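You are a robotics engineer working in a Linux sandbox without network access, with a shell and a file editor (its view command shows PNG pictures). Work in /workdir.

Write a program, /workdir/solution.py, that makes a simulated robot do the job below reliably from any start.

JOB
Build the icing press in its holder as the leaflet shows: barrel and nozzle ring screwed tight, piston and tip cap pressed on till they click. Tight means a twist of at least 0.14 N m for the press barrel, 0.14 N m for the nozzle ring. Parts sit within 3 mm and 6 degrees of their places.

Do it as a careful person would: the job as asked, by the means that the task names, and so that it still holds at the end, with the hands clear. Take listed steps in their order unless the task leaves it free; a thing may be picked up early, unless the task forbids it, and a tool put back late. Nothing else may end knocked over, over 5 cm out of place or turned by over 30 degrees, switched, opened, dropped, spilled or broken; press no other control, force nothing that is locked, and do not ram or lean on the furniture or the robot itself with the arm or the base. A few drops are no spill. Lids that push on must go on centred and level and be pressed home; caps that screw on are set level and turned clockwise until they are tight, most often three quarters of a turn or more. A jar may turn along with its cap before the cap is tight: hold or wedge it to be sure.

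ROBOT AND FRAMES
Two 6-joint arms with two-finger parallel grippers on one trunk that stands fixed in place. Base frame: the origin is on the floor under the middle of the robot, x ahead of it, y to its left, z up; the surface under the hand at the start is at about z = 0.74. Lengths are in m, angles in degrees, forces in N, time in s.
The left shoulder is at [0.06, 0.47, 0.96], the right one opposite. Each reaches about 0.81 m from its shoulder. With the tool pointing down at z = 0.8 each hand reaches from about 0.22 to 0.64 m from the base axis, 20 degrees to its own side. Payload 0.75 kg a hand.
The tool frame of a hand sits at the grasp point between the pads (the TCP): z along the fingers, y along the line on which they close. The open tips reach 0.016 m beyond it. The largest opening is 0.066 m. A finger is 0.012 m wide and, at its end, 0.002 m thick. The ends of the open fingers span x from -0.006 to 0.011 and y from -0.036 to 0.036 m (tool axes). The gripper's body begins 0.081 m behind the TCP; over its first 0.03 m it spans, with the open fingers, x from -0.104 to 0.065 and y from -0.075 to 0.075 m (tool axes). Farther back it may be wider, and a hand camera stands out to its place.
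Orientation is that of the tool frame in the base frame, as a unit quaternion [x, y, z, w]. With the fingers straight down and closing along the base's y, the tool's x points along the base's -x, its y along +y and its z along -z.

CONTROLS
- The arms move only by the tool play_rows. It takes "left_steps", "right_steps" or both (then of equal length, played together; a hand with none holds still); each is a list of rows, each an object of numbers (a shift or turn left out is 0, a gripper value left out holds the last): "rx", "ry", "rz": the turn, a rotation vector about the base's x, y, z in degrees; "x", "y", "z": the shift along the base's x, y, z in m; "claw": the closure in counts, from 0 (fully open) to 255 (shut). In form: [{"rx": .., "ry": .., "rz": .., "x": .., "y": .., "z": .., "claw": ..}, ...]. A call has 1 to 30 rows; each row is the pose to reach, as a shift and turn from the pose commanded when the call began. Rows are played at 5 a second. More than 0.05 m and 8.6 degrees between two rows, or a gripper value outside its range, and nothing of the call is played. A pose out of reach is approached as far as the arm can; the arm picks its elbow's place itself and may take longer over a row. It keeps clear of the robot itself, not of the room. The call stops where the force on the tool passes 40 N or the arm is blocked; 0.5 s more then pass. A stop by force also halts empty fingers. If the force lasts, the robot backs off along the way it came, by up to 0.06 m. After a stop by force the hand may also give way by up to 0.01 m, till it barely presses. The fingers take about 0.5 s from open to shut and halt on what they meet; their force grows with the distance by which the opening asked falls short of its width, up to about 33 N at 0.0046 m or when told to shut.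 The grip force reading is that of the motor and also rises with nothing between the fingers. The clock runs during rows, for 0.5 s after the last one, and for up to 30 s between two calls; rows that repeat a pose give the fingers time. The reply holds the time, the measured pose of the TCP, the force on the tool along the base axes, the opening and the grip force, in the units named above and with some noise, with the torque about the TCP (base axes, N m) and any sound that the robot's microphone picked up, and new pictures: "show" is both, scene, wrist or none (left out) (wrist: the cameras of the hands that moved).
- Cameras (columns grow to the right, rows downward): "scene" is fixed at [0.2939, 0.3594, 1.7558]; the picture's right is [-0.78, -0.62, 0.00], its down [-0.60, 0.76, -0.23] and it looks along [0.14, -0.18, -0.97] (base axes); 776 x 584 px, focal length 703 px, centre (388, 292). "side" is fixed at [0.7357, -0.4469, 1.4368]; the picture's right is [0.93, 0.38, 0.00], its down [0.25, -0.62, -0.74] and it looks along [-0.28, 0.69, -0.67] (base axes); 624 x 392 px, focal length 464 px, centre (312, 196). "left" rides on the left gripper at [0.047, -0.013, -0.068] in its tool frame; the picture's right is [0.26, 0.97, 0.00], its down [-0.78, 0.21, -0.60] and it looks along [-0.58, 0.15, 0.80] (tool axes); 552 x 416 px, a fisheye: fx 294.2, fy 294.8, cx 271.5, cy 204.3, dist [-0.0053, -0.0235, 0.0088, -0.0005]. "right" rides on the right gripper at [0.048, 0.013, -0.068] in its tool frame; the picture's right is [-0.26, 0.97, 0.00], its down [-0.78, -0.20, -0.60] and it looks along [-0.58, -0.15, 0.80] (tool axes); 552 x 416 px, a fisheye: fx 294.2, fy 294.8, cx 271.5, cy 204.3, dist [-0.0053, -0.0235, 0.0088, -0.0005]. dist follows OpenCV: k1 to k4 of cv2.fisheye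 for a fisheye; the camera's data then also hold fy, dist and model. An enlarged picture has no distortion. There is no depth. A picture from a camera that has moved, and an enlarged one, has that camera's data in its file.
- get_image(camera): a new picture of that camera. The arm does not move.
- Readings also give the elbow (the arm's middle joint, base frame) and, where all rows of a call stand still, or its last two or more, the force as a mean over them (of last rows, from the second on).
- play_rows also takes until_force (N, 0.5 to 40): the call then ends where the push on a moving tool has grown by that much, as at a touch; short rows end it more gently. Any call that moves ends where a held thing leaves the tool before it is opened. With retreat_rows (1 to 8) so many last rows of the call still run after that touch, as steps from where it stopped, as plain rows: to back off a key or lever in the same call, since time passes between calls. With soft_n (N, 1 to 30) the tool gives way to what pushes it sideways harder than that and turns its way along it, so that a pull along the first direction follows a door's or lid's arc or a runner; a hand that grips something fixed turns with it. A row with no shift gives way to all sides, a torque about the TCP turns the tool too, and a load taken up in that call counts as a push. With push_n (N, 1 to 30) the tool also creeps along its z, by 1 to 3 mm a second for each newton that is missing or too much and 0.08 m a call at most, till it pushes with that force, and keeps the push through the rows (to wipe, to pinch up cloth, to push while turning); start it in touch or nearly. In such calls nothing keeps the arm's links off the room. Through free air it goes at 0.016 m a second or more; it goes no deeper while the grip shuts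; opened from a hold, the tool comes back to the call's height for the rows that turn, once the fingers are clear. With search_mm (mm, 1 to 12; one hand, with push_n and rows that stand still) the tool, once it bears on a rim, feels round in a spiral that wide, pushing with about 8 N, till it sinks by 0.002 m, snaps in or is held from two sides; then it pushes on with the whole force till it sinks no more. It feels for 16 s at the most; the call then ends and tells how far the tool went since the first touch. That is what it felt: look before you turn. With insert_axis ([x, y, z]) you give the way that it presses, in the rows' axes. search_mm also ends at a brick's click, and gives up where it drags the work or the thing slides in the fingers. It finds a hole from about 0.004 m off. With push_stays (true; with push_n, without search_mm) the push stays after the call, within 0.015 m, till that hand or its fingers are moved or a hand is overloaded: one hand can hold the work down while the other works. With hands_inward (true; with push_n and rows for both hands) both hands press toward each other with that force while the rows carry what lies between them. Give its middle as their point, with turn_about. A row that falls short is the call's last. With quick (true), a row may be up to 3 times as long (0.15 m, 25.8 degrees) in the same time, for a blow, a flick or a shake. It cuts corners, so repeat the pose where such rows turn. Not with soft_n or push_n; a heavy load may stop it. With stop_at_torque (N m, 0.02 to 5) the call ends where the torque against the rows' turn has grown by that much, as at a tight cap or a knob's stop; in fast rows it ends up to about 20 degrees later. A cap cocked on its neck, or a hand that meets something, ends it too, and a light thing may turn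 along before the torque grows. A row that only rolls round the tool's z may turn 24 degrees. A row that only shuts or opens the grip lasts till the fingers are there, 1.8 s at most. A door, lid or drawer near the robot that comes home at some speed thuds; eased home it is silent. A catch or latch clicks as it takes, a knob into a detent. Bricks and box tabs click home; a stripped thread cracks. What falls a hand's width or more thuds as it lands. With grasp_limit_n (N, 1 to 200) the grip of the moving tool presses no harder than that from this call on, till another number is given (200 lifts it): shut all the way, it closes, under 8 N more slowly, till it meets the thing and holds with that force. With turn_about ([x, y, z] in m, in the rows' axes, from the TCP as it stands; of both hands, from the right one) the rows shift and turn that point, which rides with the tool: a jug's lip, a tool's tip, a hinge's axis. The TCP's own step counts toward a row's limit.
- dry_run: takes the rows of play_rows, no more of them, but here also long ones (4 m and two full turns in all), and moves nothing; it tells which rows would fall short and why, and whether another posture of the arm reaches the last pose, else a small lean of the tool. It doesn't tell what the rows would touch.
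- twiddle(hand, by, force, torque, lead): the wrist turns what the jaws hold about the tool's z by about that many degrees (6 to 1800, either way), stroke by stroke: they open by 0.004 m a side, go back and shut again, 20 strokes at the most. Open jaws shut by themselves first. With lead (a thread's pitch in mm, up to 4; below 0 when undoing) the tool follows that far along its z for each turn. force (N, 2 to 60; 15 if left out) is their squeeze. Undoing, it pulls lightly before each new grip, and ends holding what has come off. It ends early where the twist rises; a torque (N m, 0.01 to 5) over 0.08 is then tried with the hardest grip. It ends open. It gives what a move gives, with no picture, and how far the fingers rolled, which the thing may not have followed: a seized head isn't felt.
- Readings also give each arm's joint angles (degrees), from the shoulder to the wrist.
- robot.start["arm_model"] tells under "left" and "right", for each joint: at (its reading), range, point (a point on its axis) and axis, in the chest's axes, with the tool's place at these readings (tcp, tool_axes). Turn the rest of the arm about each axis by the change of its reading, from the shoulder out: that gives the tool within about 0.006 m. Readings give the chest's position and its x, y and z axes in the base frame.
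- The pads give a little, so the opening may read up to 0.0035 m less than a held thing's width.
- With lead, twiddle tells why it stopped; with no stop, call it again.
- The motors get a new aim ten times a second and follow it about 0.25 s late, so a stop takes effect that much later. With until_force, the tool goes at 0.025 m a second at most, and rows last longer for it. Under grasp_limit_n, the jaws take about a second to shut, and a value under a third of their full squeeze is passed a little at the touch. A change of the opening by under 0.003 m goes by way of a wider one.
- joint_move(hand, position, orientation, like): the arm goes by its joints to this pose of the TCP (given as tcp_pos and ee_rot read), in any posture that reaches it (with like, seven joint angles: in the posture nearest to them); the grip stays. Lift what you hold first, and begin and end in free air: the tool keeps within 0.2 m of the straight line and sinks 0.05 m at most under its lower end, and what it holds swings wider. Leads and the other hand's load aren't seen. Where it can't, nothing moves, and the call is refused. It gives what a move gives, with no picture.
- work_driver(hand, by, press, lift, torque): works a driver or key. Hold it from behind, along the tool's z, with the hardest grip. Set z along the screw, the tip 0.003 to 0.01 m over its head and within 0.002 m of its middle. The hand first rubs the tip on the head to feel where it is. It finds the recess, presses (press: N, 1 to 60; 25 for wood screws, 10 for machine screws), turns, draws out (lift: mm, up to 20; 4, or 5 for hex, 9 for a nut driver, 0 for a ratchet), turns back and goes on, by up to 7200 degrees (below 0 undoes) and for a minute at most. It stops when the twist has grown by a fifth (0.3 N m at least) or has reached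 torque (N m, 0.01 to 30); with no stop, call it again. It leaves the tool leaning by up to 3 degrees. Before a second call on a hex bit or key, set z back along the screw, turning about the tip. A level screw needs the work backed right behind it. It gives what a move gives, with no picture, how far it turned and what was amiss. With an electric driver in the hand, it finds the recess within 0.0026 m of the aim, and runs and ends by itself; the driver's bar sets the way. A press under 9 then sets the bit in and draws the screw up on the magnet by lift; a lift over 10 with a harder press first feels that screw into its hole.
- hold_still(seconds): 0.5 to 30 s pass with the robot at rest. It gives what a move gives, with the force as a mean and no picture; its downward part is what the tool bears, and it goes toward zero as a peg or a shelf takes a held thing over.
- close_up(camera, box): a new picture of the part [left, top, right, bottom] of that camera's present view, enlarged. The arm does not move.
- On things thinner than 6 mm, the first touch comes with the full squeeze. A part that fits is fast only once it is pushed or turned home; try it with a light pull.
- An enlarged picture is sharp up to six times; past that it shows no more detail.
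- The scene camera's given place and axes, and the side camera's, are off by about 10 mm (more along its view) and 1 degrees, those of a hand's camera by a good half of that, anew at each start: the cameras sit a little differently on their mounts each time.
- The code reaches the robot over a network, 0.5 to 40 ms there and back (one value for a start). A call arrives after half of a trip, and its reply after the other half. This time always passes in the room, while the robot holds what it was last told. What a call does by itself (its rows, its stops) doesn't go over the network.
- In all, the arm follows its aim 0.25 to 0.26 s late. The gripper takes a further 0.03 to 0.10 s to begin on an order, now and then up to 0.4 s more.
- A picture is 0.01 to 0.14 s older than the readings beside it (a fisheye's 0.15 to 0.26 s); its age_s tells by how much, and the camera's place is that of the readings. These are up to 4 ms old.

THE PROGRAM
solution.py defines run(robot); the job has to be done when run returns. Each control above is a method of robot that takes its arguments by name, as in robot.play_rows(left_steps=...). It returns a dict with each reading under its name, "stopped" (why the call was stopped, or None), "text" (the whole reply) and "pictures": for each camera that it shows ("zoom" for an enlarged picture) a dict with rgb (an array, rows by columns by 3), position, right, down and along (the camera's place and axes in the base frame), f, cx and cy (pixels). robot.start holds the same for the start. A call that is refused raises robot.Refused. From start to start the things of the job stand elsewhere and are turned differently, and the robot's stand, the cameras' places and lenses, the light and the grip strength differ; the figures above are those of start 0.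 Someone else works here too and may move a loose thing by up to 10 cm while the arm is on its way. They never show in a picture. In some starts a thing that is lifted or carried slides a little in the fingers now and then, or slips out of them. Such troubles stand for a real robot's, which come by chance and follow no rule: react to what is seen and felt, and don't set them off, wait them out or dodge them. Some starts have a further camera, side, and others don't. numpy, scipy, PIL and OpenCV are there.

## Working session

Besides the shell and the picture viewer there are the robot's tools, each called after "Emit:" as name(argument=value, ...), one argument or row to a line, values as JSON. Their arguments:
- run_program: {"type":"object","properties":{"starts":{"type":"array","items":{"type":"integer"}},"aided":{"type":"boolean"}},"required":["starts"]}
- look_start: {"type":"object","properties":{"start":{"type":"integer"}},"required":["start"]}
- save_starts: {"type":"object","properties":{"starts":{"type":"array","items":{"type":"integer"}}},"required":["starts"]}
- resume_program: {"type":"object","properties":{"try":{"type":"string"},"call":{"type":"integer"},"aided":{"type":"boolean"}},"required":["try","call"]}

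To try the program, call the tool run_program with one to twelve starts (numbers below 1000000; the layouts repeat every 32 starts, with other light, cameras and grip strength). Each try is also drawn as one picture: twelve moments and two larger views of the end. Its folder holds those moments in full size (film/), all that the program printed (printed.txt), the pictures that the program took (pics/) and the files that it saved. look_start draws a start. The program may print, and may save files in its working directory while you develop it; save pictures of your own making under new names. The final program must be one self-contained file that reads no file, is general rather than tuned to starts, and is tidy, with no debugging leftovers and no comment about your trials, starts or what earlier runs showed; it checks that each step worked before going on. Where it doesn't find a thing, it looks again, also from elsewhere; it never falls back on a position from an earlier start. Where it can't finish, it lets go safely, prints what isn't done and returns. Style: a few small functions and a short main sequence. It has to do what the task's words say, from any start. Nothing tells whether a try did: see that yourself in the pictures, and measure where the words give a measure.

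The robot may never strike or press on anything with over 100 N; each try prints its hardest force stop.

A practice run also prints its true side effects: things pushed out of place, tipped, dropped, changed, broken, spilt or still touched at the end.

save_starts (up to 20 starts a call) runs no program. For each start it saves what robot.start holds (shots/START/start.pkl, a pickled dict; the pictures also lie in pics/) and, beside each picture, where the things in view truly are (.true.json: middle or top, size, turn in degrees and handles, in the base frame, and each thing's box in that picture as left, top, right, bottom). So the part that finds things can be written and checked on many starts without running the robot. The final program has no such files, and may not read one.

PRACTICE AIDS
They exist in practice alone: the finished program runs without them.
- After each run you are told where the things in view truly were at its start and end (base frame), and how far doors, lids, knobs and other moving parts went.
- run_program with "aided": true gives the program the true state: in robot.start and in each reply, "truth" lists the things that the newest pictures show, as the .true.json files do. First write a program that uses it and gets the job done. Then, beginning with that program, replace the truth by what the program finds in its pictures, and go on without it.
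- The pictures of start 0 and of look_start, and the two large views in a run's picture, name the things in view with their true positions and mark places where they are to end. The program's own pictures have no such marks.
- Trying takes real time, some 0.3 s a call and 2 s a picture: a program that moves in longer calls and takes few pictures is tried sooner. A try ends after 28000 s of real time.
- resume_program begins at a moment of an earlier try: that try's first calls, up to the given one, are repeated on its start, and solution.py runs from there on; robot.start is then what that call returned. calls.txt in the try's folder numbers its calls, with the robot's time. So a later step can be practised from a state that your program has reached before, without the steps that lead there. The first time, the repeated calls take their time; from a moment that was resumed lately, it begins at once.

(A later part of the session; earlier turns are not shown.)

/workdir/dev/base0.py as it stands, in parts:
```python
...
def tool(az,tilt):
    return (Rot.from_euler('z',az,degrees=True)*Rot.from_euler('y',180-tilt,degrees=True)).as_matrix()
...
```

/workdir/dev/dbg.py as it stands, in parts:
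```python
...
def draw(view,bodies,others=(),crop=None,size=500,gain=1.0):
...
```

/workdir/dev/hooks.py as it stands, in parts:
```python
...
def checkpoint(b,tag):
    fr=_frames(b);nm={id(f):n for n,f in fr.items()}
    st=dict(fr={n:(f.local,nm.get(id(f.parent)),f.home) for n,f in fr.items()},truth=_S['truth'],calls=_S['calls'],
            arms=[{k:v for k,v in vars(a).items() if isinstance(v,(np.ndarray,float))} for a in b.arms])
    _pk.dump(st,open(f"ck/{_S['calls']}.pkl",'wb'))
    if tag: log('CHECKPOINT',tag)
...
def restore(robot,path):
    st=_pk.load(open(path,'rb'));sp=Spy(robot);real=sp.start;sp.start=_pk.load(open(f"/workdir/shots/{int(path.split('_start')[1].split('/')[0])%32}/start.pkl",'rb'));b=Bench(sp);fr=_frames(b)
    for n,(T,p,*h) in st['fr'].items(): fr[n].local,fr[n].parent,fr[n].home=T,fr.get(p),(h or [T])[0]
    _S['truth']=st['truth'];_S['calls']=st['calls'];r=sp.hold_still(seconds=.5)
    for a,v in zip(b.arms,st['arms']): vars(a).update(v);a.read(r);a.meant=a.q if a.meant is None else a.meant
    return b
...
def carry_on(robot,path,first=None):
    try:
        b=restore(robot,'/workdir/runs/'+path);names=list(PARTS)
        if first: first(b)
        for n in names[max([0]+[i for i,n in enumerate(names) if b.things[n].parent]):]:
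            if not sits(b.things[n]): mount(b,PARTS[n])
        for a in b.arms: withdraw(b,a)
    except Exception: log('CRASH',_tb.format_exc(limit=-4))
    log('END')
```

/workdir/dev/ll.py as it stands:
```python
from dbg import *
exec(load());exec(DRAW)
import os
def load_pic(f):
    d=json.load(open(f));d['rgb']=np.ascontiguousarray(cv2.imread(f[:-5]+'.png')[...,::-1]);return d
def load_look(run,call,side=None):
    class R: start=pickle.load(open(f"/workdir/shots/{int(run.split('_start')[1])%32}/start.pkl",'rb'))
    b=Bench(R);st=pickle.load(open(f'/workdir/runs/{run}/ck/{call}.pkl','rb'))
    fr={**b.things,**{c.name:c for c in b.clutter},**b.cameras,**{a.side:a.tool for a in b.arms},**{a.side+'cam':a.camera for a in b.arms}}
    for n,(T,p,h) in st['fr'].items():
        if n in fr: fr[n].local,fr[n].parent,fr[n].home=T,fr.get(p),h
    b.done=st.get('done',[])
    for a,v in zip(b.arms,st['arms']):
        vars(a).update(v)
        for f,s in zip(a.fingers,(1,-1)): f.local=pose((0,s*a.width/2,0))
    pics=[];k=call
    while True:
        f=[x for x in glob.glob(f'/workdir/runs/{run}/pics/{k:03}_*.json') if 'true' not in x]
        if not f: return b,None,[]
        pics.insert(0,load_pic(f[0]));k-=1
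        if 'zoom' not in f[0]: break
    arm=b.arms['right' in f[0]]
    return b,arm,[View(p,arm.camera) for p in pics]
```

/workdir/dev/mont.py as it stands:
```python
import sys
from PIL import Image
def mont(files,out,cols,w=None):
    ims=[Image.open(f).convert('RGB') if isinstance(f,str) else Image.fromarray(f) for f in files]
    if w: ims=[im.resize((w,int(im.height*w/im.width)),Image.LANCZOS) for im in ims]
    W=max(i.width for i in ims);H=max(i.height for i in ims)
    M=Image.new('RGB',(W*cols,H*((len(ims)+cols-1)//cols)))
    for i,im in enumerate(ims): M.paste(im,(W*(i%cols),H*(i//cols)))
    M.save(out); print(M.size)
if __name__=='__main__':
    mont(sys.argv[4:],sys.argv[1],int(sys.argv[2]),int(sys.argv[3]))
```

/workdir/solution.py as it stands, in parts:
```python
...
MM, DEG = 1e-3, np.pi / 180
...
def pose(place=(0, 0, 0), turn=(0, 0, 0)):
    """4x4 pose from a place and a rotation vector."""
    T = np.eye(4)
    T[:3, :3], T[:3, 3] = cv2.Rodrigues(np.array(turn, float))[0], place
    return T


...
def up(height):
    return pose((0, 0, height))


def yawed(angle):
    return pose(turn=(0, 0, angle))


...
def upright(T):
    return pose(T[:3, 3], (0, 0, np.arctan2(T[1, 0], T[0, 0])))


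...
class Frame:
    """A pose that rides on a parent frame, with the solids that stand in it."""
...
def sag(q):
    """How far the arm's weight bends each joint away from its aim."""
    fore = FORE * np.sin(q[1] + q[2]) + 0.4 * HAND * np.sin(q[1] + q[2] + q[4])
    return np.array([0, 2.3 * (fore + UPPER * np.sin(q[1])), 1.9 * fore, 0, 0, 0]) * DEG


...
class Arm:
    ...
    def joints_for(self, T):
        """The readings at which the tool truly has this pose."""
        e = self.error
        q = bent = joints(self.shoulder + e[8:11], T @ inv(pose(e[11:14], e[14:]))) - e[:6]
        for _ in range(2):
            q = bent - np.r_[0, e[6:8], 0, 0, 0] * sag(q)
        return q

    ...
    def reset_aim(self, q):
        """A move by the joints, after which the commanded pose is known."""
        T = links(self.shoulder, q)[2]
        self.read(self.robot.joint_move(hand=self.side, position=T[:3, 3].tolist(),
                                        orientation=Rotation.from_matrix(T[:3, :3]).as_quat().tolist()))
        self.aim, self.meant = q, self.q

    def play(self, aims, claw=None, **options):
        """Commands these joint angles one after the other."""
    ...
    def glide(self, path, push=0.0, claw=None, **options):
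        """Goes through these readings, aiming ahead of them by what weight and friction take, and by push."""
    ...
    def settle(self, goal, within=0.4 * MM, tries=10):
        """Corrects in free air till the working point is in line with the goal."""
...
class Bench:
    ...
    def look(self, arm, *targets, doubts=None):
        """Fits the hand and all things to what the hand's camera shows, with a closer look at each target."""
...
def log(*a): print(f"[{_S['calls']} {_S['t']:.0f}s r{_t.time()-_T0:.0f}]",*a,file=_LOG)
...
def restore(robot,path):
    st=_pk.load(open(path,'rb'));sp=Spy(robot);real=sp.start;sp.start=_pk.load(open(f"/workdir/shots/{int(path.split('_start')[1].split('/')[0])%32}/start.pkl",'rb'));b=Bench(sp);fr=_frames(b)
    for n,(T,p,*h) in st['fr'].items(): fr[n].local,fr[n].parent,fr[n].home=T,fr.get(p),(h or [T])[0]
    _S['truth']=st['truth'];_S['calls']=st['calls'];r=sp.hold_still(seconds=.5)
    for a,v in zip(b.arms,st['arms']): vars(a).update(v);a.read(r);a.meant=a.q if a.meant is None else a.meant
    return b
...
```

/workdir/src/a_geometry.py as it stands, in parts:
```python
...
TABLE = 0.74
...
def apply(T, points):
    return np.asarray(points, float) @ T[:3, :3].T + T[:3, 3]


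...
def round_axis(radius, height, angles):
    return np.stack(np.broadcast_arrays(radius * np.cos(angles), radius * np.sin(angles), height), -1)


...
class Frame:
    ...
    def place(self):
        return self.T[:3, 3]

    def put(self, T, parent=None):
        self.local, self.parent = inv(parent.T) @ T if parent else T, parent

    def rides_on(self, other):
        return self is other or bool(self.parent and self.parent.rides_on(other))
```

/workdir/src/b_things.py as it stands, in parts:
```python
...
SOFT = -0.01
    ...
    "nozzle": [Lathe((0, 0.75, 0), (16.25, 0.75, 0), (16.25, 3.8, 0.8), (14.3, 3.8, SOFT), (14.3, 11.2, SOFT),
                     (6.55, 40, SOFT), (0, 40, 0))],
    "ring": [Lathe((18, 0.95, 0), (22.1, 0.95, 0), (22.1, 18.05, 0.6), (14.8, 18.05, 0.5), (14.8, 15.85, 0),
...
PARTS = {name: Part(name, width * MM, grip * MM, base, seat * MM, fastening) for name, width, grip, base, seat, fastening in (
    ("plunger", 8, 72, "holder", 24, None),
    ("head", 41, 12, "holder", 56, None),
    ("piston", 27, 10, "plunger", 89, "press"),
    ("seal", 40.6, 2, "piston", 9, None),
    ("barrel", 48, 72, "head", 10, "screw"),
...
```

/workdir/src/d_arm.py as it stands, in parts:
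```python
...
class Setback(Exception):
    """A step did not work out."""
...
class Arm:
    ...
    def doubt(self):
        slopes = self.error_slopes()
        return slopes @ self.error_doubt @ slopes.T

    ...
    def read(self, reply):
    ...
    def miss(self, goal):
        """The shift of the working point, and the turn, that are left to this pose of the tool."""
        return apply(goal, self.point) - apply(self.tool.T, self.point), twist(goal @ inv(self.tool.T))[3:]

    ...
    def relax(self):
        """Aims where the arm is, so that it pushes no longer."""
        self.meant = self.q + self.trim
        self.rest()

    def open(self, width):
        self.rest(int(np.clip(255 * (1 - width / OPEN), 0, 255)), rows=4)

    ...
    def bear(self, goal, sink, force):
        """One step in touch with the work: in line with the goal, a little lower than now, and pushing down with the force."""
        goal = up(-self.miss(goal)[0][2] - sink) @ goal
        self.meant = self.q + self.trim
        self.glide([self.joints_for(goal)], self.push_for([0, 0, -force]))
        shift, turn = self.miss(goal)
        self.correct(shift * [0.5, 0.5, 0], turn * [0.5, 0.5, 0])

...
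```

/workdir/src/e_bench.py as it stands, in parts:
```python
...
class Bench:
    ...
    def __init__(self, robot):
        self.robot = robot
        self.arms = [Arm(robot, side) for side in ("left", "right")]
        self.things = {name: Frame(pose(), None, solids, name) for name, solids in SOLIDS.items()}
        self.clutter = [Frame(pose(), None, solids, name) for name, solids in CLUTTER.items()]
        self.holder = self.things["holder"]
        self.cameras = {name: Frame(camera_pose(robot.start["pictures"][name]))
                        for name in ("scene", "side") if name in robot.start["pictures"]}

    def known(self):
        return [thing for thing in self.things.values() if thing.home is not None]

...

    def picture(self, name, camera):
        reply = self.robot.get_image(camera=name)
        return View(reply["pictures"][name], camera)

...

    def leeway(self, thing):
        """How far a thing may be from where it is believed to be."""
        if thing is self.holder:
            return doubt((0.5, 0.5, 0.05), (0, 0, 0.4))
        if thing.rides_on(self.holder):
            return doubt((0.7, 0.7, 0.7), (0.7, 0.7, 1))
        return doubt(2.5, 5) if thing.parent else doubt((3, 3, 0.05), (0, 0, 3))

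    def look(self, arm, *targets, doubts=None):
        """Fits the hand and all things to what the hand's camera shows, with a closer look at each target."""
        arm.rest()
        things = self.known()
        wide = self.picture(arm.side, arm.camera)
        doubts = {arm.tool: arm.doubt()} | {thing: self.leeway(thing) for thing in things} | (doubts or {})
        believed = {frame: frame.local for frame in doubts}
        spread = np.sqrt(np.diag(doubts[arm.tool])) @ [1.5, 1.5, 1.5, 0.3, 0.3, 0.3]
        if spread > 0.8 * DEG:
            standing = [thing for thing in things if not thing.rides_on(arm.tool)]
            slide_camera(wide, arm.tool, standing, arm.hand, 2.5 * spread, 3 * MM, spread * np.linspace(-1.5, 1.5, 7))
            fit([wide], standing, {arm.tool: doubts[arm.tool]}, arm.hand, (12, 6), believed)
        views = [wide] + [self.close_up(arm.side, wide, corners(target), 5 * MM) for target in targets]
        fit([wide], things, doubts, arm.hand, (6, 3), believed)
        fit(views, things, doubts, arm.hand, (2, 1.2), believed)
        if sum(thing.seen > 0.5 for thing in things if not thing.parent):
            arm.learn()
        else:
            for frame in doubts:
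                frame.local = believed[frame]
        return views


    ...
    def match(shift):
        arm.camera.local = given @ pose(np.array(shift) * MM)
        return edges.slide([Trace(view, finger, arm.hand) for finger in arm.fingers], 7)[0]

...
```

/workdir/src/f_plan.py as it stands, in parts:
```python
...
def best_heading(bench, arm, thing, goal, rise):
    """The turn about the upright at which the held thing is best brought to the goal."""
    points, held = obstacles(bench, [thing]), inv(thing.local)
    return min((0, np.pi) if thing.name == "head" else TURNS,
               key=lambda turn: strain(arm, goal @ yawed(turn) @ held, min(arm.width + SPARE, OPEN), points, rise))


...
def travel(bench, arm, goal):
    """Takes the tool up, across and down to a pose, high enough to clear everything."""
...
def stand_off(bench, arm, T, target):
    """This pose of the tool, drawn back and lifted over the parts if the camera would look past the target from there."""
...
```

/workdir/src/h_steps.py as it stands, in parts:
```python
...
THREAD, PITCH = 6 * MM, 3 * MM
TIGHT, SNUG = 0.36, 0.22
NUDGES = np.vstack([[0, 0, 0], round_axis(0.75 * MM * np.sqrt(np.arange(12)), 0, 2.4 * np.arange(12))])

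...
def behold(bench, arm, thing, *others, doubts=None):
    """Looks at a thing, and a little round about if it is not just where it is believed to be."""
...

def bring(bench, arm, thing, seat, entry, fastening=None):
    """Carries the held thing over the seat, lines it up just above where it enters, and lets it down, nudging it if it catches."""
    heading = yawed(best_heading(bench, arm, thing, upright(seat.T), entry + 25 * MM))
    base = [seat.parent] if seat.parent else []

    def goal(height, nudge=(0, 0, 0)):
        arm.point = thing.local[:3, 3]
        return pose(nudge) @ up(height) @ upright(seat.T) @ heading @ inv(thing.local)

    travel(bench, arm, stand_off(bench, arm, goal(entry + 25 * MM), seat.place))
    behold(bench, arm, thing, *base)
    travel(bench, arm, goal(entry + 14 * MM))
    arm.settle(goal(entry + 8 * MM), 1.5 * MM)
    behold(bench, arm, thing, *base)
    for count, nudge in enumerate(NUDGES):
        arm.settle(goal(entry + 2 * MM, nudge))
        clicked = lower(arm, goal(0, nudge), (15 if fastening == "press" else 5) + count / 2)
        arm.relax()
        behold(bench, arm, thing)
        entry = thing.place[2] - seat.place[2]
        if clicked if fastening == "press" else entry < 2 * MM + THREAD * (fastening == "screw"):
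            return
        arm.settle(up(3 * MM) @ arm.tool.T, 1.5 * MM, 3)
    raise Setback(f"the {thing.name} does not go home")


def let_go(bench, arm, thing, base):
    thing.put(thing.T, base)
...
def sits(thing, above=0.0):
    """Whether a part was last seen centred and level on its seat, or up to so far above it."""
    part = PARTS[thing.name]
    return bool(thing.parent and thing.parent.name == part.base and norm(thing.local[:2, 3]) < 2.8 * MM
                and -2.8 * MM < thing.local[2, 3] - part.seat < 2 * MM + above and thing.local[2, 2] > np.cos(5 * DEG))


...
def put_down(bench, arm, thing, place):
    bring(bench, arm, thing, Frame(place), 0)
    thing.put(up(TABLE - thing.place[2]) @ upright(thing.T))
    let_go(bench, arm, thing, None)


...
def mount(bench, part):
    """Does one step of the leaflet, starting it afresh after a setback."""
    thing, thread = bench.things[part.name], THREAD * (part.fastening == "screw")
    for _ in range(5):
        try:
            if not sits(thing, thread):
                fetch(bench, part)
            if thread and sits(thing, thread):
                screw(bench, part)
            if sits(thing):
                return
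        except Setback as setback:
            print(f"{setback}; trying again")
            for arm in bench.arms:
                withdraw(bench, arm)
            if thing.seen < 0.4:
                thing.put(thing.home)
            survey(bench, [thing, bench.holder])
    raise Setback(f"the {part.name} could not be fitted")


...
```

```bash
cd /workdir; python - <<'E'
s=open('dev/ll.py').read()
a=s.index("    pics=[];k=call")
b=s.index("    arm=b.arms['right'")
s=s[:a]+'''    files=sorted([x for x in glob.glob(f'/workdir/runs/{run}/pics/*.json') if 'true' not in x],key=lambda x:int(os.path.basename(x).split('_')[0]))
    calls=[int(l.split()[0]) for l in open(f'/workdir/runs/{run}/calls.txt') if 'get_image' in l or 'close_up' in l]
    at=dict(zip(calls[::-1],files[::-1]));pics=[];k=call
    while True:
        if k not in at: return b,None,[]
        f=[at[k]];pics.insert(0,load_pic(f[0]));k-=1
        if 'zoom' not in f[0]: break
'''+s[b:]
open('dev/ll.py','w').write(s)
E
cat dev/dbg.py; cat > dev/n1.py <<'E'
from ll import *
ims=[]
for run,c in (('024_start14',573),('024_start14',669),('024_start14',695),('024_start14',1408)):
    b,a,V=load_look(run,c);t=b.things['nozzle'];ims.append(draw(V[1],[t],a.hand,size=470,gain=1.5))
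mont(ims,'view/a.png',4)
E
python dev/n1.py
```

```text
import glob,pickle,json,sys,time
sys.path.insert(0,'/workdir/dev')
from mont import mont
def load(*names):
    return '\n'.join(open(f).read() for f in sorted(glob.glob('/workdir/src/*.py')) if not names or f.split('/')[-1][0] in names)
NAMES={'press holder':'holder','plunger':'plunger','winged press head':'head','piston':'piston','piston seal':'seal','press barrel':'barrel','star nozzle':'nozzle','nozzle ring':'ring','tip cap':'cap'}
DRAW='''
np.set_printoptions(precision=2,suppress=True,linewidth=200)
def mmdeg(T): return twist(T)/np.r_[[MM]*3,[DEG]*3]
def draw(view,bodies,others=(),crop=None,size=500,gain=1.0):
    tr=[Trace(view,b,[*bodies,*others]) for b in bodies]; tr=[t.measure(1.2*MM) for t in tr if len(t.points)>3]
    o,k=np.zeros(2),size/view.size.max()
    px=[t.pixels for t in tr if crop and t.body in crop]
    if px:
        px=np.vstack(px); w=np.ptp(px,axis=0).max()*1.15+10; o=(px.min(0)+px.max(0))/2-w/2; k=size/w
    im=cv2.warpAffine(view.rgb,np.array([[k,0,-k*o[0]],[0,k,-k*o[1]]]),(size,size),flags=cv2.INTER_CUBIC)
    im=np.ascontiguousarray((im*gain).clip(0,255).astype(np.uint8))
    for t in tr:
        g,b=t.misfit(.2*MM)
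        for u,ok in zip(t.pixels,b>.5): cv2.circle(im,tuple(np.rint((u-o)*k*16).astype(int).tolist()),14,(0,255,0) if ok else (255,0,255),-1,cv2.LINE_AA,4)
    return im
def true_pose(t): return pose([*t['centre'][:2],t['foot_top_z'][0]],(0,0,t['yaw']*DEG))
'''
(1880, 470)
```

View /workdir/view/a.png

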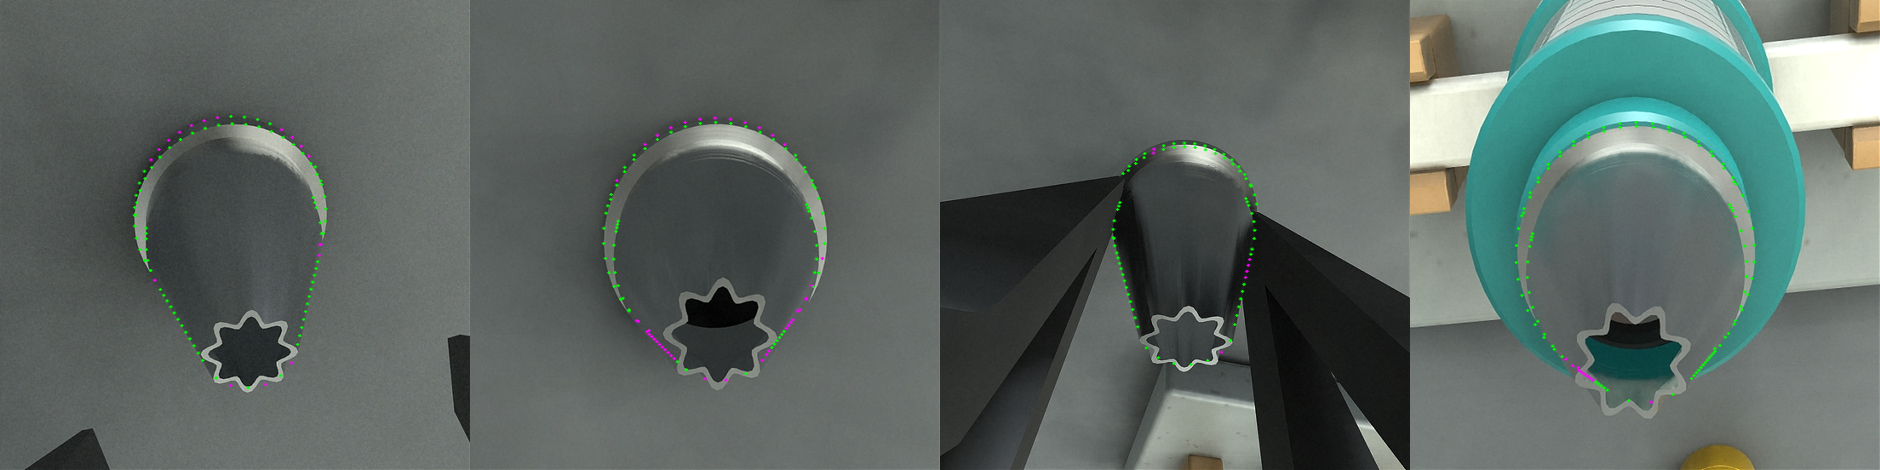

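```bash
cd /workdir; grep -l search_mm runs/*/solution.py; cat > dev/x6.py <<'E'
def run(robot):
  try:
    b=restore(robot,'/workdir/runs/024_start14/ck/706.pkl');a=b.arms[0];th=b.things['nozzle'];base=b.things['barrel'];seat=Frame(up(102*MM),base)
    H=upright(th.T);H[:3,3]=0
    def goal(h,n=(0,0),t=0):
        a.point=th.local[:3,3];return pose(seat.place+np.r_[n,h]*MM)@H@yawed(t*DEG)@inv(th.local)
    def st(): return f"{(th.place-seat.place)/MM}F{a.force}"
    for n in [(0,0),(1.2,0),(-1.2,0),(0,1.2),(0,-1.2),(2,0),(-2,0),(0,2),(0,-2)]:
        a.settle(goal(10),1.5*MM);b.look(a,th,base);a.settle(goal(5.5,n));o=[st()];t0=_S['t']
        a.play([a.aim]*5,push_n=5,search_mm=4,insert_axis=[0,0,-1])
        log(n,*o,st(),_S['t']-t0,(a.aim-a.q+sag(a.q))/DEG,[l for l in a.reply['text'].split('\n') if not l.startswith(('left','right','chest','time'))])
        b.look(a,th);log(st());a.meant=a.q;a.glide([a.joints_for(up(20*MM)@a.tool.T)]);log('lifted',st(),(a.aim-a.q+sag(a.q))/DEG);a.reset_aim(a.joints_for(goal(30)))
  except Exception: log(_tb.format_exc(limit=-2))
E
./mk dev/x6.py
```

```text
runs/016_start14/solution.py
runs/017_start14/solution.py
```

Emit:
resume_program(
  try="024_start14",
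  call=706,
  aided=true,
)

```text
start 14: the program ran to its end; ended at 988 s after 165 calls; force stops 0; side effects: press nozzle is still touched; picture: runs/026_start14/film.png
truly, at the start (base frame, m): press holder middle [0.375, 0.181, 0.774], turned 90.0 degrees; plunger middle [0.258, 0.291, 0.789], turned -3.0 degrees; winged press head middle [0.411, 0.024, 0.75], turned -21.0 degrees; piston seal middle [0.53, 0.297, 0.744], turned -21.0 degrees; star nozzle middle [0.554, -0.122, 0.76], turned 29.0 degrees; piston middle [0.615, 0.196, 0.75], turned 78.0 degrees; press barrel middle [0.496, 0.411, 0.793], turned 2.0 degrees; nozzle ring middle [0.417, 0.412, 0.749], turned -72.0 degrees; tip cap middle [0.495, 0.195, 0.75], turned 27.0 degrees; lid middle [0.58, 0.71, 0.828], turned -90.0 degrees; cake tin middle [0.57, -0.31, 0.777], turned -90.0 degrees; biscuit tin middle [0.58, 0.71, 0.782], turned -90.0 degrees
truly, at the end (base frame, m): press holder middle [0.375, 0.18, 0.774], turned 90.0 degrees; plunger middle [0.375, 0.181, 0.813], turned -47.0 degrees; winged press head middle [0.375, 0.181, 0.806], turned 90.0 degrees; star nozzle middle [0.377, 0.186, 0.94], turned 75.0 degrees; press barrel middle [0.376, 0.181, 0.859], turned -35.0 degrees; nozzle ring middle [0.417, 0.412, 0.749], turned -72.0 degrees; tip cap middle [0.495, 0.195, 0.75], turned 27.0 degrees; press leaflet middle [0.779, 0.129, 0.873], turned -94.0 degrees
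```

```bash
cd /workdir; cut -c1-420 runs/026_start14/log.txt | sed 's/inhand/ih/; s/| barrel.*//'
```

```text
[712 741s r6] look1 l w28.1 nozzle 0.93/223 [1.4 -2.2 179.2 -0.2 -0.0] ih [2.8 0.1 19.9 1.6 -0.5] TRUE [2.0 -2.0] z178 tilt2 
[723 766s r36] REPLY {'the left tool went since the first touch': [0.0033, -0.0003, -0.0011]}
[723 766s r36] (0, 0) [0.4 0.1 5.9]F[1.7 -1.2 -1.4] [5.6 -1.0 4.1]F[-0.3 0.6 8.7] 17.299999999999955 [-0.1 -0.0 -0.3 -0.1 1.5 -0.5] ['the left tool went since the first touch: [0.0033, -0.0003, -0.0011]']
[726 767s r40] look2 l w27.7 nozzle 0.86/154 [6.3 -3.7 171.9 -0.3 1.0] ih [2.9 -0.1 18.9 1.7 0.3] TRUE [7.0 -4.0] z171 tilt2 
[726 767s r40] [5.8 -4.3 3.9]F[0.8 0.3 6.8]
[727 768s r41] lifted [5.7 -4.5 15.9]F[0.8 0.1 -2.6] [0.4 -1.2 -1.3 0.0 1.3 0.5]
[734 771s r47] look3 l w27.7 nozzle 0.73/221 [0.0 2.1 176.5 -3.4 1.4] ih [3.5 -0.8 21.3 4.4 -1.9] TRUE [1.0 1.0] z178 tilt3 
[745 798s r86] REPLY {'the left tool went since the first touch': [0.0033, 0.0018, 0.0002]}
[745 798s r86] (1.2, 0) [1.0 0.3 5.3]F[-1.6 0.0 -1.1] [8.5 -0.8 2.5]F[0.6 0.3 10.0] 17.899999999999977 [-0.4 -0.1 -1.0 -0.1 2.3 -0.5] ['the left tool went since the first touch: [0.0033, 0.0018, 0.0002]']
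[748 799s r89] look4 l w28.1 nozzle 0.73/138 [11.2 -1.9 170.6 -3.7 2.8] ih [2.1 0.4 20.3 7.0 -3.5] TRUE [11.0 -2.0] z171 tilt3 
[748 799s r89] [7.7 -3.0 2.4]F[1.5 0.3 10.5]
[749 800s r91] lifted [7.2 -4.3 6.4]F[0.4 0.7 -1.1] [0.2 -1.6 -2.1 -0.2 2.5 0.1]
[755 802s r97] look5 l w28.1 nozzle 0.76/237 [3.3 1.2 177.5 -0.2 0.4] ih [2.3 0.3 19.9 7.6 -3.4] TRUE [5.0 1.0] z176 tilt8 
[766 827s r135] REPLY {'the left tool went since the first touch': [-0.0073, -0.003, -0.0034]}
[766 827s r135] (-1.2, 0) [-1.3 -0.7 5.6]F[1.3 -1.4 -1.8] [-6.8 -4.3 1.5]F[3.7 -2.9 4.7] 17.299999999999955 [1.1 0.5 -2.0 -0.3 2.7 1.4] ['the left tool went since the first touch: [-0.0073, -0.003, -0.0034]']
[769 828s r139] look6 l w27.7 nozzle 0.93/162 [-6.2 -3.1 169.7 1.9 1.5] ih [2.5 0.1 19.0 6.9 -0.3] TRUE [-5.0 -3.0] z169 tilt3 
[769 828s r140] [-1.5 -0.1 2.2]F[3.3 -0.1 7.3]
[770 829s r143] lifted [-11.4 -8.0 11.5]F[2.6 -2.2 -0.7] [1.4 -0.5 -2.7 0.2 2.8 0.7]
[776 832s r151] look7 l w27.7 nozzle 0.94/231 [-5.2 -3.4 177.4 0.3 -0.4] ih [2.5 0.1 19.0 6.2 -0.2] TRUE [-5.0 -4.0] z177 tilt2 
[779 851s r195] REPLY {'the left tool went since the first touch': [-0.0067, 0.0032, -0.003]}
[779 851s r195] (0, 1.2) [0.0 1.0 5.6]F[0.5 -0.6 0.0] [-5.1 4.4 1.1]F[-0.3 -2.5 4.6] 17.300000000000068 [0.3 1.7 -3.0 0.1 3.0 -0.4] ['the left tool went since the first touch: [-0.0067, 0.0032, -0.003]']
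[782 852s r198] look8 l w27.7 nozzle 0.93/160 [-5.2 3.7 170.1 -0.7 1.2] ih [2.5 0.1 19.1 6.7 -0.1] TRUE [-5.0 5.0] z170 tilt0 
[782 852s r198] [-1.4 0.7 2.0]F[-1.0 -0.2 2.5]
[783 853s r200] lifted [-3.1 5.1 16.1]F[1.8 -2.8 -0.4] [-0.2 0.2 -2.6 -0.1 2.0 -0.4]
[791 857s r208] look9 l w27.7 nozzle 0.94/234 [-4.2 4.5 178.3 0.5 -1.1] ih [2.7 0.1 19.1 5.8 -0.1] TRUE [-3.0 4.0] z177 tilt2 
[800 879s r258] REPLY {'the left tool went since the first touch': [-0.0052, 0.002, -0.0001]}
[800 879s r258] (0, -1.2) [-0.1 -1.0 5.0]F[3.5 -2.2 0.0] [-4.4 0.7 4.6]F[0.8 -2.9 4.0] 15.700000000000045 [0.2 1.0 -2.1 -0.0 2.2 0.2] ['the left tool went since the first touch: [-0.0052, 0.002, -0.0001]']
[803 880s r261] look10 l w27.7 nozzle 0.92/156 [-6.9 3.5 172.1 -1.1 1.5] ih [2.7 0.1 19.2 6.4 -0.0] TRUE [-7.0 5.0] z172 tilt1 
[803 880s r262] [-5.1 2.6 5.6]F[1.4 -1.4 6.3]
[804 881s r264] lifted [-7.9 6.3 21.1]F[1.9 -3.0 -1.1] [-0.2 0.3 -2.6 -0.1 1.9 -0.3]
[811 884s r273] look11 l w27.7 nozzle 0.95/231 [-2.3 2.3 174.9 0.1 -0.4] ih [2.7 0.1 19.2 6.2 -0.1] TRUE [-2.0 3.0] z174 tilt2 
[816 905s r317] REPLY {'the left tool went since the first touch': [-0.0095, 0.0047, -0.0027]}
[816 905s r317] (2, 0) [1.9 -0.3 5.9]F[-2.8 1.7 2.7] [-6.7 4.3 3.2]F[5.1 -6.9 6.8] 17.100000000000023 [0.5 3.5 -5.0 0.1 3.7 0.1] ['the left tool went since the first touch: [-0.0095, 0.0047, -0.0027]']
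[819 906s r321] look12 l w27.7 nozzle 0.92/158 [-9.0 3.5 170.3 -1.5 1.4] ih [2.7 0.1 19.0 6.6 -0.2] TRUE [-9.0 5.0] z170 tilt1 bar0.3
[819 906s r321] [-11.8 2.5 3.4]F[6.7 -6.7 4.0]
[820 907s r325] lifted [-22.1 10.5 20.3]F[2.1 -2.1 -0.3] [0.4 2.1 -5.0 -0.1 2.6 0.4]
[827 910s r334] look13 l w27.7 nozzle 0.94/233 [3.8 1.1 175.4 0.3 -0.5] ih [2.6 0.1 19.2 6.0 -0.1] TRUE [4.0 1.0] z175 tilt2 
[837 935s r388] REPLY {'the left tool went since the first touch': [0.0078, 0.0029, -0.003]}
[837 935s r388] (-2, 0) [-2.0 -0.4 5.2]F[2.2 -1.0 0.1] [7.6 1.9 1.3]F[0.4 0.6 8.0] 17.300000000000068 [-1.3 -1.2 1.1 -0.0 0.6 -1.1] ['the left tool went since the first touch: [0.0078, 0.0029, -0.003]']
[840 935s r393] look14 l w27.7 nozzle 0.94/148 [8.4 -0.1 169.0 -0.0 0.1] ih [2.7 0.0 19.1 5.4 -0.1] TRUE [8.0 1.0] z169 tilt1 
[840 935s r393] [9.1 0.7 1.4]F[-0.9 0.9 9.4]
[841 937s r396] lifted [17.7 2.4 12.3]F[-1.4 2.8 -1.3] [-0.9 -1.7 -0.3 -0.0 1.5 -0.7]
[847 939s r403] look15 l w27.7 nozzle 0.95/231 [0.1 -1.3 176.6 -1.2 1.2] ih [2.3 0.2 18.8 6.7 -0.7] TRUE [0.0 0.0] z176 tilt2 
[851 959s r453] REPLY {'the left tool went since the first touch': [-0.0079, -0.0018, -0.0034]}
[851 959s r453] (0, 2) [-0.0 1.9 5.8]F[2.1 -2.3 2.7] [-6.5 0.6 2.2]F[2.9 -4.6 5.9] 17.100000000000023 [1.1 1.0 -2.1 -0.2 2.2 0.2] ['the left tool went since the first touch: [-0.0079, -0.0018, -0.0034]']
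[854 960s r457] look16 l w27.7 nozzle 0.90/158 [-6.0 -0.1 169.3 -0.5 1.5] ih [2.5 -0.0 19.1 7.3 -0.0] TRUE [-6.0 0.0] z169 tilt0 bar0.5
[854 960s r457] [-4.9 -1.1 1.3]F[2.3 -2.4 5.7]
[855 961s r461] lifted [-8.4 2.1 13.2]F[2.2 -1.0 -0.1] [0.3 -0.0 -2.7 -0.2 2.1 0.1]
[861 963s r469] look17 l w27.7 nozzle 0.93/234 [-0.7 1.4 175.9 0.4 -1.0] ih [2.6 0.1 19.2 6.4 -0.0] TRUE [-1.0 1.0] z175 tilt3 
[866 984s r517] REPLY {'the left tool went since the first touch': [0.0021, 0.0051, -0.0029]}
[866 984s r517] (0, -2) [0.2 -2.2 5.7]F[-2.0 1.8 -0.1] [5.2 0.0 0.0]F[-1.1 0.1 9.2] 17.700000000000045 [-0.7 0.6 -1.8 -0.3 2.6 -0.6] ['the left tool went since the first touch: [0.0021, 0.0051, -0.0029]']
[869 985s r522] look18 l w27.7 nozzle 0.94/158 [4.3 1.0 168.8 0.3 -1.0] ih [2.9 -0.0 19.0 4.5 0.3] TRUE [5.0 1.0] z168 tilt2 
[869 985s r522] [0.3 0.3 0.4]F[1.4 -1.6 7.4]
[870 987s r525] lifted [3.1 6.2 6.1]F[1.2 -1.1 -1.0] [-0.7 -1.3 -2.6 -0.0 2.6 -0.6]
```

```bash
cd /workdir
python - <<'E'
import re
def sub(path,a,b):
    s=open(path).read(); assert a in s,(path,a); open(path,'w').write(s.replace(a,b))
def redef(path,name,new):
    s=open(path).read(); m=re.search(rf'^def {name}\(.*?(?=^\S|\Z)',s[:],re.S|re.M)
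    i=m.start(); j=re.search(r'^\S',s[i+1:].split('\n',1)[1],re.M)
    e=len(s) if not j else i+1+len(s[i+1:].split('\n',1)[0])+1+j.start()
    open(path,'w').write(s[:i]+new.strip('\n')+('\n\n\n' if j else '\n')+s[e:])
open('dev/ed.py','w').write('''import re
def sub(path,a,b):
    import glob
    path=glob.glob(f'/workdir/src/{path}*.py')[0] if len(path)==1 else path
    s=open(path).read(); assert a in s,(path,a); open(path,'w').write(s.replace(a,b))
def redef(path,name,new):
    """replaces a def (top level or method) by new text; empty text deletes it"""
    import glob
    path=glob.glob(f'/workdir/src/{path}*.py')[0] if len(path)==1 else path
    L=open(path).read().split('\\n'); i=[k for k,l in enumerate(L) if re.match(rf' *(def|class) {name}[(:]',l)]; assert len(i)==1,(name,i); i=i[0]
    ind=len(L[i])-len(L[i].lstrip()); j=i+1
    while j<len(L) and (not L[j].strip() or len(L[j])-len(L[j].lstrip())>ind): j+=1
    e=j
    while not L[e-1].strip(): e-=1
    L[i:(e if new else j)]=new.strip('\\n').split('\\n') if new else []
    open(path,'w').write('\\n'.join(L))
''')
E
cat > /tmp/e1.py <<'E'
import sys; sys.path.insert(0,'/workdir/dev')
from ed import *
sub('b',"(6.55, 40, SOFT), (0, 40, 0))]","(6.5, 40.2, 2), (0, 40.2, 0))]")
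redef('h','lower','''
def lower(arm, goal, rest, wiggle, force):
    """Lets the held thing down in line with the tool's goal. Where it catches above rest, it is wiggled under a growing push."""
    centre, push, phase = apply(goal, arm.point), 0.0, 0
    height = -arm.miss(goal)[0][2]
    while push < (force if height > rest else 1) and height > -6 * MM and not arm.clicked():
        arm.bear(pose(centre, (0, 0, wiggle * WIGGLE[phase % len(WIGGLE)])) @ pose(-centre) @ goal, 2 * MM, push)
        before, height = height, -arm.miss(goal)[0][2]
        if before - height > 0.8 * MM:
            push /= 2
        else:
            push, phase = 0.5 + 1.125 * push, phase + (height > rest)
''')
redef('h','bring','''
def bring(bench, arm, thing, seat, entry, fastening=None):
    """Carries the held thing over the seat, lines it up just above where it enters, and lets it down, anew if it catches."""
    heading = yawed(best_heading(bench, arm, thing, upright(seat.T), entry + 25 * MM))
    base = [seat.parent] if seat.parent else []
    rest, force = {None: (1.8 * MM, 7), "screw": (THREAD + 1.8 * MM, 7), "press": (-np.inf, 18)}[fastening]

    def goal(height):
        arm.point = thing.local[:3, 3]
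        return up(height) @ upright(seat.T) @ heading @ inv(thing.local)

    travel(bench, arm, stand_off(bench, arm, goal(entry + 25 * MM), seat.place))
    behold(bench, arm, thing, *base)
    travel(bench, arm, goal(entry + 14 * MM))
    for count, nudge in enumerate(NUDGES):
        arm.settle(goal(entry + 6 * MM), 1.5 * MM)
        behold(bench, arm, thing, *base)
        arm.settle(pose(nudge) @ goal(entry + 2 * MM))
        lower(arm, pose(nudge) @ goal(0), rest, (1.5 if thing.name == "head" else 12) * DEG, force + count / 2)
        clicked = arm.clicked()
        arm.relax()
        behold(bench, arm, thing)
        entry = thing.place[2] - seat.place[2]
        if clicked or entry < rest:
            return
    raise Setback(f"the {thing.name} does not go home")
''')
sub('h',"NUDGES = np.vstack([[0, 0, 0], round_axis(0.75 * MM * np.sqrt(np.arange(12)), 0, 2.4 * np.arange(12))])",
 "NUDGES = round_axis(0.55 * MM * np.sqrt(np.arange(-1, 11).clip(0)), 0, 2.4 * np.arange(12))\nWIGGLE = (0, -1, -2, -1, 0, 1, 2, 1)")
sub('h','''            if sits(thing):
                return
        except''','''            if sits(thing):
                return bench.tick_off(thing)
        except''')
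sub('e','''        self.holder = self.things["holder"]
''','''        self.holder, self.done = self.things["holder"], []
''')
sub('e','''    def picture(self''','''    def tick_off(self, thing):
        self.done.append(thing)
        if PARTS[thing.name].fastening:
            thing.local = up(PARTS[thing.name].seat)

    def picture(self''')
redef('e','leeway','''
    def leeway(self, thing):
        """How far a thing may be from where it is believed to be."""
        if thing is self.holder:
            return doubt((1.5, 1.5, 0.05), (0, 0, 1.5))
        if thing in self.done:
            play = 0.05 if PARTS[thing.name].fastening else 0.5
            return doubt((play, play, 0.05), play)
        if thing.rides_on(self.holder):
            return doubt(0.7, 0.7)
        return doubt(2.5, 5) if thing.parent else doubt((3, 3, 0.05), (0, 0, 3))
''')
sub('e','''        things = self.known()
        wide =''','''        things = self.known()
        for thing in things:
            if thing in self.done or not thing.parent:
                thing.local = upright(thing.local)
                thing.local[2, 3] = PARTS[thing.name].seat if thing.parent else TABLE
        wide =''')
sub('h','''    thing.put(up(TABLE - thing.place[2]) @ upright(thing.T))
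''','')
sub('dev/hooks.py',"truth=_S['truth'],calls","done=[t.name for t in b.done],truth=_S['truth'],calls")
sub('dev/hooks.py',"    _S['truth']=st['truth'];","    b.done=[b.things[n] for n in st.get('done',[n for n in PARTS if b.things[n].rides_on(b.holder)])]\n    _S['truth']=st['truth'];")
sub('dev/hooks.py','''        for n in names[max([0]+[i for i,n in enumerate(names) if b.things[n].parent]):]:
            if not sits(b.things[n]): mount(b,PARTS[n])''','''        for n in names[len(b.done):]: mount(b,PARTS[n])''')
E
python /tmp/e1.py; cat > dev/x4.py <<'E'
def run(robot):
    def f(b):
        for t in b.done: t.local=up(PARTS[t.name].seat)
    carry_on(robot,'024_start14/ck/1403.pkl',f)
E
./mk dev/x4.py; grep -n "^\[14[01]" runs/024_start14/log.txt | cut -c1-200
```

```text
129:[1403 1284s r1187] look65 l w44.8 nozzle 0.79/210 [1.3 -1.8 168.6 -4.1 1.5] TRUE [1.0 0.0] z168 tilt0 
130:[1403 1284s r1188] PLAN nozzle left tilt 0 [-42.5 26.5 84.1 1.5 66.5 -26.8] None
131:[1408 1290s r1196] look66 l w44.8 nozzle 0.85/222 [1.1 -1.1 169.3 -3.2 2.2] TRUE [1.0 0.0] z168 tilt0 
132:[1413 1294s r1203] look67 l w44.8 nozzle 0.75/206 [1.2 -0.9 168.7 -3.1 2.1] TRUE [1.0 0.0] z168 tilt0 
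```

Emit:
resume_program(
  try="024_start14",
  call=1403,
  aided=true,
)

```text
start 14: the program ran to its end; ended at 1575 s after 307 calls; force stops 0; side effects: none; picture: runs/027_start14/film.png
truly, at the start (base frame, m): press holder middle [0.375, 0.181, 0.774], turned 90.0 degrees; plunger middle [0.258, 0.291, 0.789], turned -3.0 degrees; winged press head middle [0.411, 0.024, 0.75], turned -21.0 degrees; piston seal middle [0.53, 0.297, 0.744], turned -21.0 degrees; star nozzle middle [0.554, -0.122, 0.76], turned 29.0 degrees; piston middle [0.615, 0.196, 0.75], turned 78.0 degrees; press barrel middle [0.496, 0.411, 0.793], turned 2.0 degrees; nozzle ring middle [0.417, 0.412, 0.749], turned -72.0 degrees; tip cap middle [0.495, 0.195, 0.75], turned 27.0 degrees; lid middle [0.58, 0.71, 0.828], turned -90.0 degrees; cake tin middle [0.57, -0.31, 0.777], turned -90.0 degrees; biscuit tin middle [0.58, 0.71, 0.782], turned -90.0 degrees
truly, at the end (base frame, m): press holder middle [0.375, 0.18, 0.774], turned 90.0 degrees; plunger middle [0.375, 0.181, 0.813], turned 1.0 degrees; winged press head middle [0.375, 0.182, 0.806], turned 89.0 degrees; star nozzle middle [0.375, 0.182, 0.928], turned 27.0 degrees; press barrel middle [0.375, 0.182, 0.859], turned -36.0 degrees; nozzle ring middle [0.375, 0.182, 0.906], turned -91.0 degrees; tip cap middle [0.375, 0.182, 0.943], turned -33.0 degrees; lid middle [0.58, 0.71, 0.828], turned -90.0 degrees; biscuit tin middle [0.58, 0.71, 0.782], turned -90.0 degrees
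```

```bash
cd /workdir; cat > lg <<'E'
#!/bin/bash
# lg RUN [from] [count]: compact log
sed 's/inhand/ih/; s/ [0-9]*s r[0-9]*\]/]/; s/TRUE/T/g; s/\.0\b//g; s/look/L/' /workdir/runs/$1*/log.txt | awk -v f=${2:-0} '{n=substr($1,2)+0} n>=f || $1 !~ /^\[/' | head -${3:-60} | cut -c1-${W:-210}
E
chmod +x lg; ./lg 027 0 70
```

```text
[1404] PLAN ring left tilt -12 [-9.2 43.9 95 0.8 54.2 1.2] None
[1409] L1 l w60 ring 0.90/304 [42.9 232.2 -0 -0 -0] T [42 232] z0 tilt0 
[1414] L2 l w60 ring 0.92/302 [43.1 232.4 -0 -0 -0] T [42 232] z0 tilt0 
[1427] L3 l w42.9 ring 0.89/296 [43.3 230.7 29 0 0.1] ih [3.4 -0 20.6 11.9 0.1] T [43 231] z29 tilt0 
[1433] L4 l w42.9 ring 0.92/327 [-2.5 -1.2 234.2 -0.6 1.9] ih [3.3 -0.1 20.8 13.4 0.8] T [-3 0] z234 tilt0 | barrel 0.86/141 [0.2 -0.8 66 0.1 -0.2] T [0 0] z66 tilt0 
[1439] L5 l w42.9 ring 0.91/344 [0.1 -1.3 213.1 -0.1 -0.2] ih [3.3 -0.1 20.8 13.6 0.6] T [0 0] z212 tilt2 | barrel 0.90/117 [0.3 -0.9 66 0 -0.2] T [0 0] z66 tilt0 
[1486] lowered None [-1.9 0.7 6.4] [0.6 -0.7 1.6]
[1490] L6 l w42.9 ring 0.89/176 [-1.2 -0.4 162.1 -4.5 2.9] ih [2.1 0 20.2 19.2 0.3] T [-2 1] z162 tilt1 
[1502] L7 l w60 ring 0.88/214 [0.3 0.5 163 -3.2 0.4] T [0 2] z163 tilt0 
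[1502] STROKES ring left [0 105 300]
[1507] L8 l w60 ring 0.85/234 [0.4 1 162.9 -2.4 -0.7] T [0 2] z163 tilt0 
[1512] L9 l w60 ring 0.88/236 [0.4 1.2 162.9 -1.6 -1.5] T [0 2] z163 tilt0 
[1549] stroke False 0.08 [1.4 -2.5 3.2]
[1554] L10 l w60.4 ring 0.91/190 [-0.1 0.2 159.5 0.7 -1.2] T [0 0] z160 tilt0 
[1586] stroke False 0.10 [0.1 -1.8 2.7]
[1591] L11 l w60.4 ring 0.89/170 [0.3 1.3 157.3 1.2 -1.1] T [0 2] z158 tilt0 
[1613] stroke True 0.78 [3 -3.8 6.8]
[1618] L12 l w60.4 ring 0.90/178 [0.3 1.3 156.5 -0.4 -0.9] T [0 2] z157 tilt0 
[1631] L13 l w60.4 ring 0.87/202 [-0.2 1.5 157.3 -1.6 -0.5] T [0 2] z157 tilt0 
[1631] CHECKPOINT ring
[1631] PLAN cap left tilt 0 [-31.8 59.6 61.5 -0.2 60 -35.5] None
[1637] L14 l w42.6 cap 0.95/166 [119.5 13.9 -0 -0 0] T [120 15] z0 tilt0 
[1642] L15 l w42.6 cap 0.95/166 [119.3 14.3 -0 -0 -0] T [120 15] z0 tilt0 
[1656] L16 l w25.1 cap 0.94/154 [119.3 17.7 28.1 -0.7 -0.8] ih [1.6 0 18.5 0.9 -0.1] T [119 18] z28 tilt1 
[1662] L17 l w25.1 cap 0.89/199 [-0.9 4.9 233.3 0.3 -0.6] ih [1.6 0 18.6 0.3 0.1] T [0 5] z233 tilt1 | nozzle 0.79/60 [-0.1 1.6 168 -0.2 -0.1] T [1 2] z168 tilt0 
[1668] L18 l w25.1 cap 0.87/212 [-0 2 214.3 0.3 -0.4] ih [1.7 -0 18.7 0.1 0.3] T [0 3] z215 tilt1 | nozzle 0.77/45 [-0 1.2 168 -0.3 0] T [1 2] z168 tilt0 
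[1692] REPLY {'heard': 'snap'}
[1692] lowered None [-0 0.2 -0.3] [1.7 0 10.7]
[1696] L19 l w25.1 cap 0.85/154 [-1 1.3 192.4 -0.2 0.1] ih [1.6 -0 18.6 0.3 0.3] T [0 3] z193 tilt0 
[1704] L20 l w42.2 cap 0.92/166 [-0.6 1.3 192.3 -0.5 0.2] T [0 2] z193 tilt0 
[1704] CHECKPOINT cap
[1710] END
```

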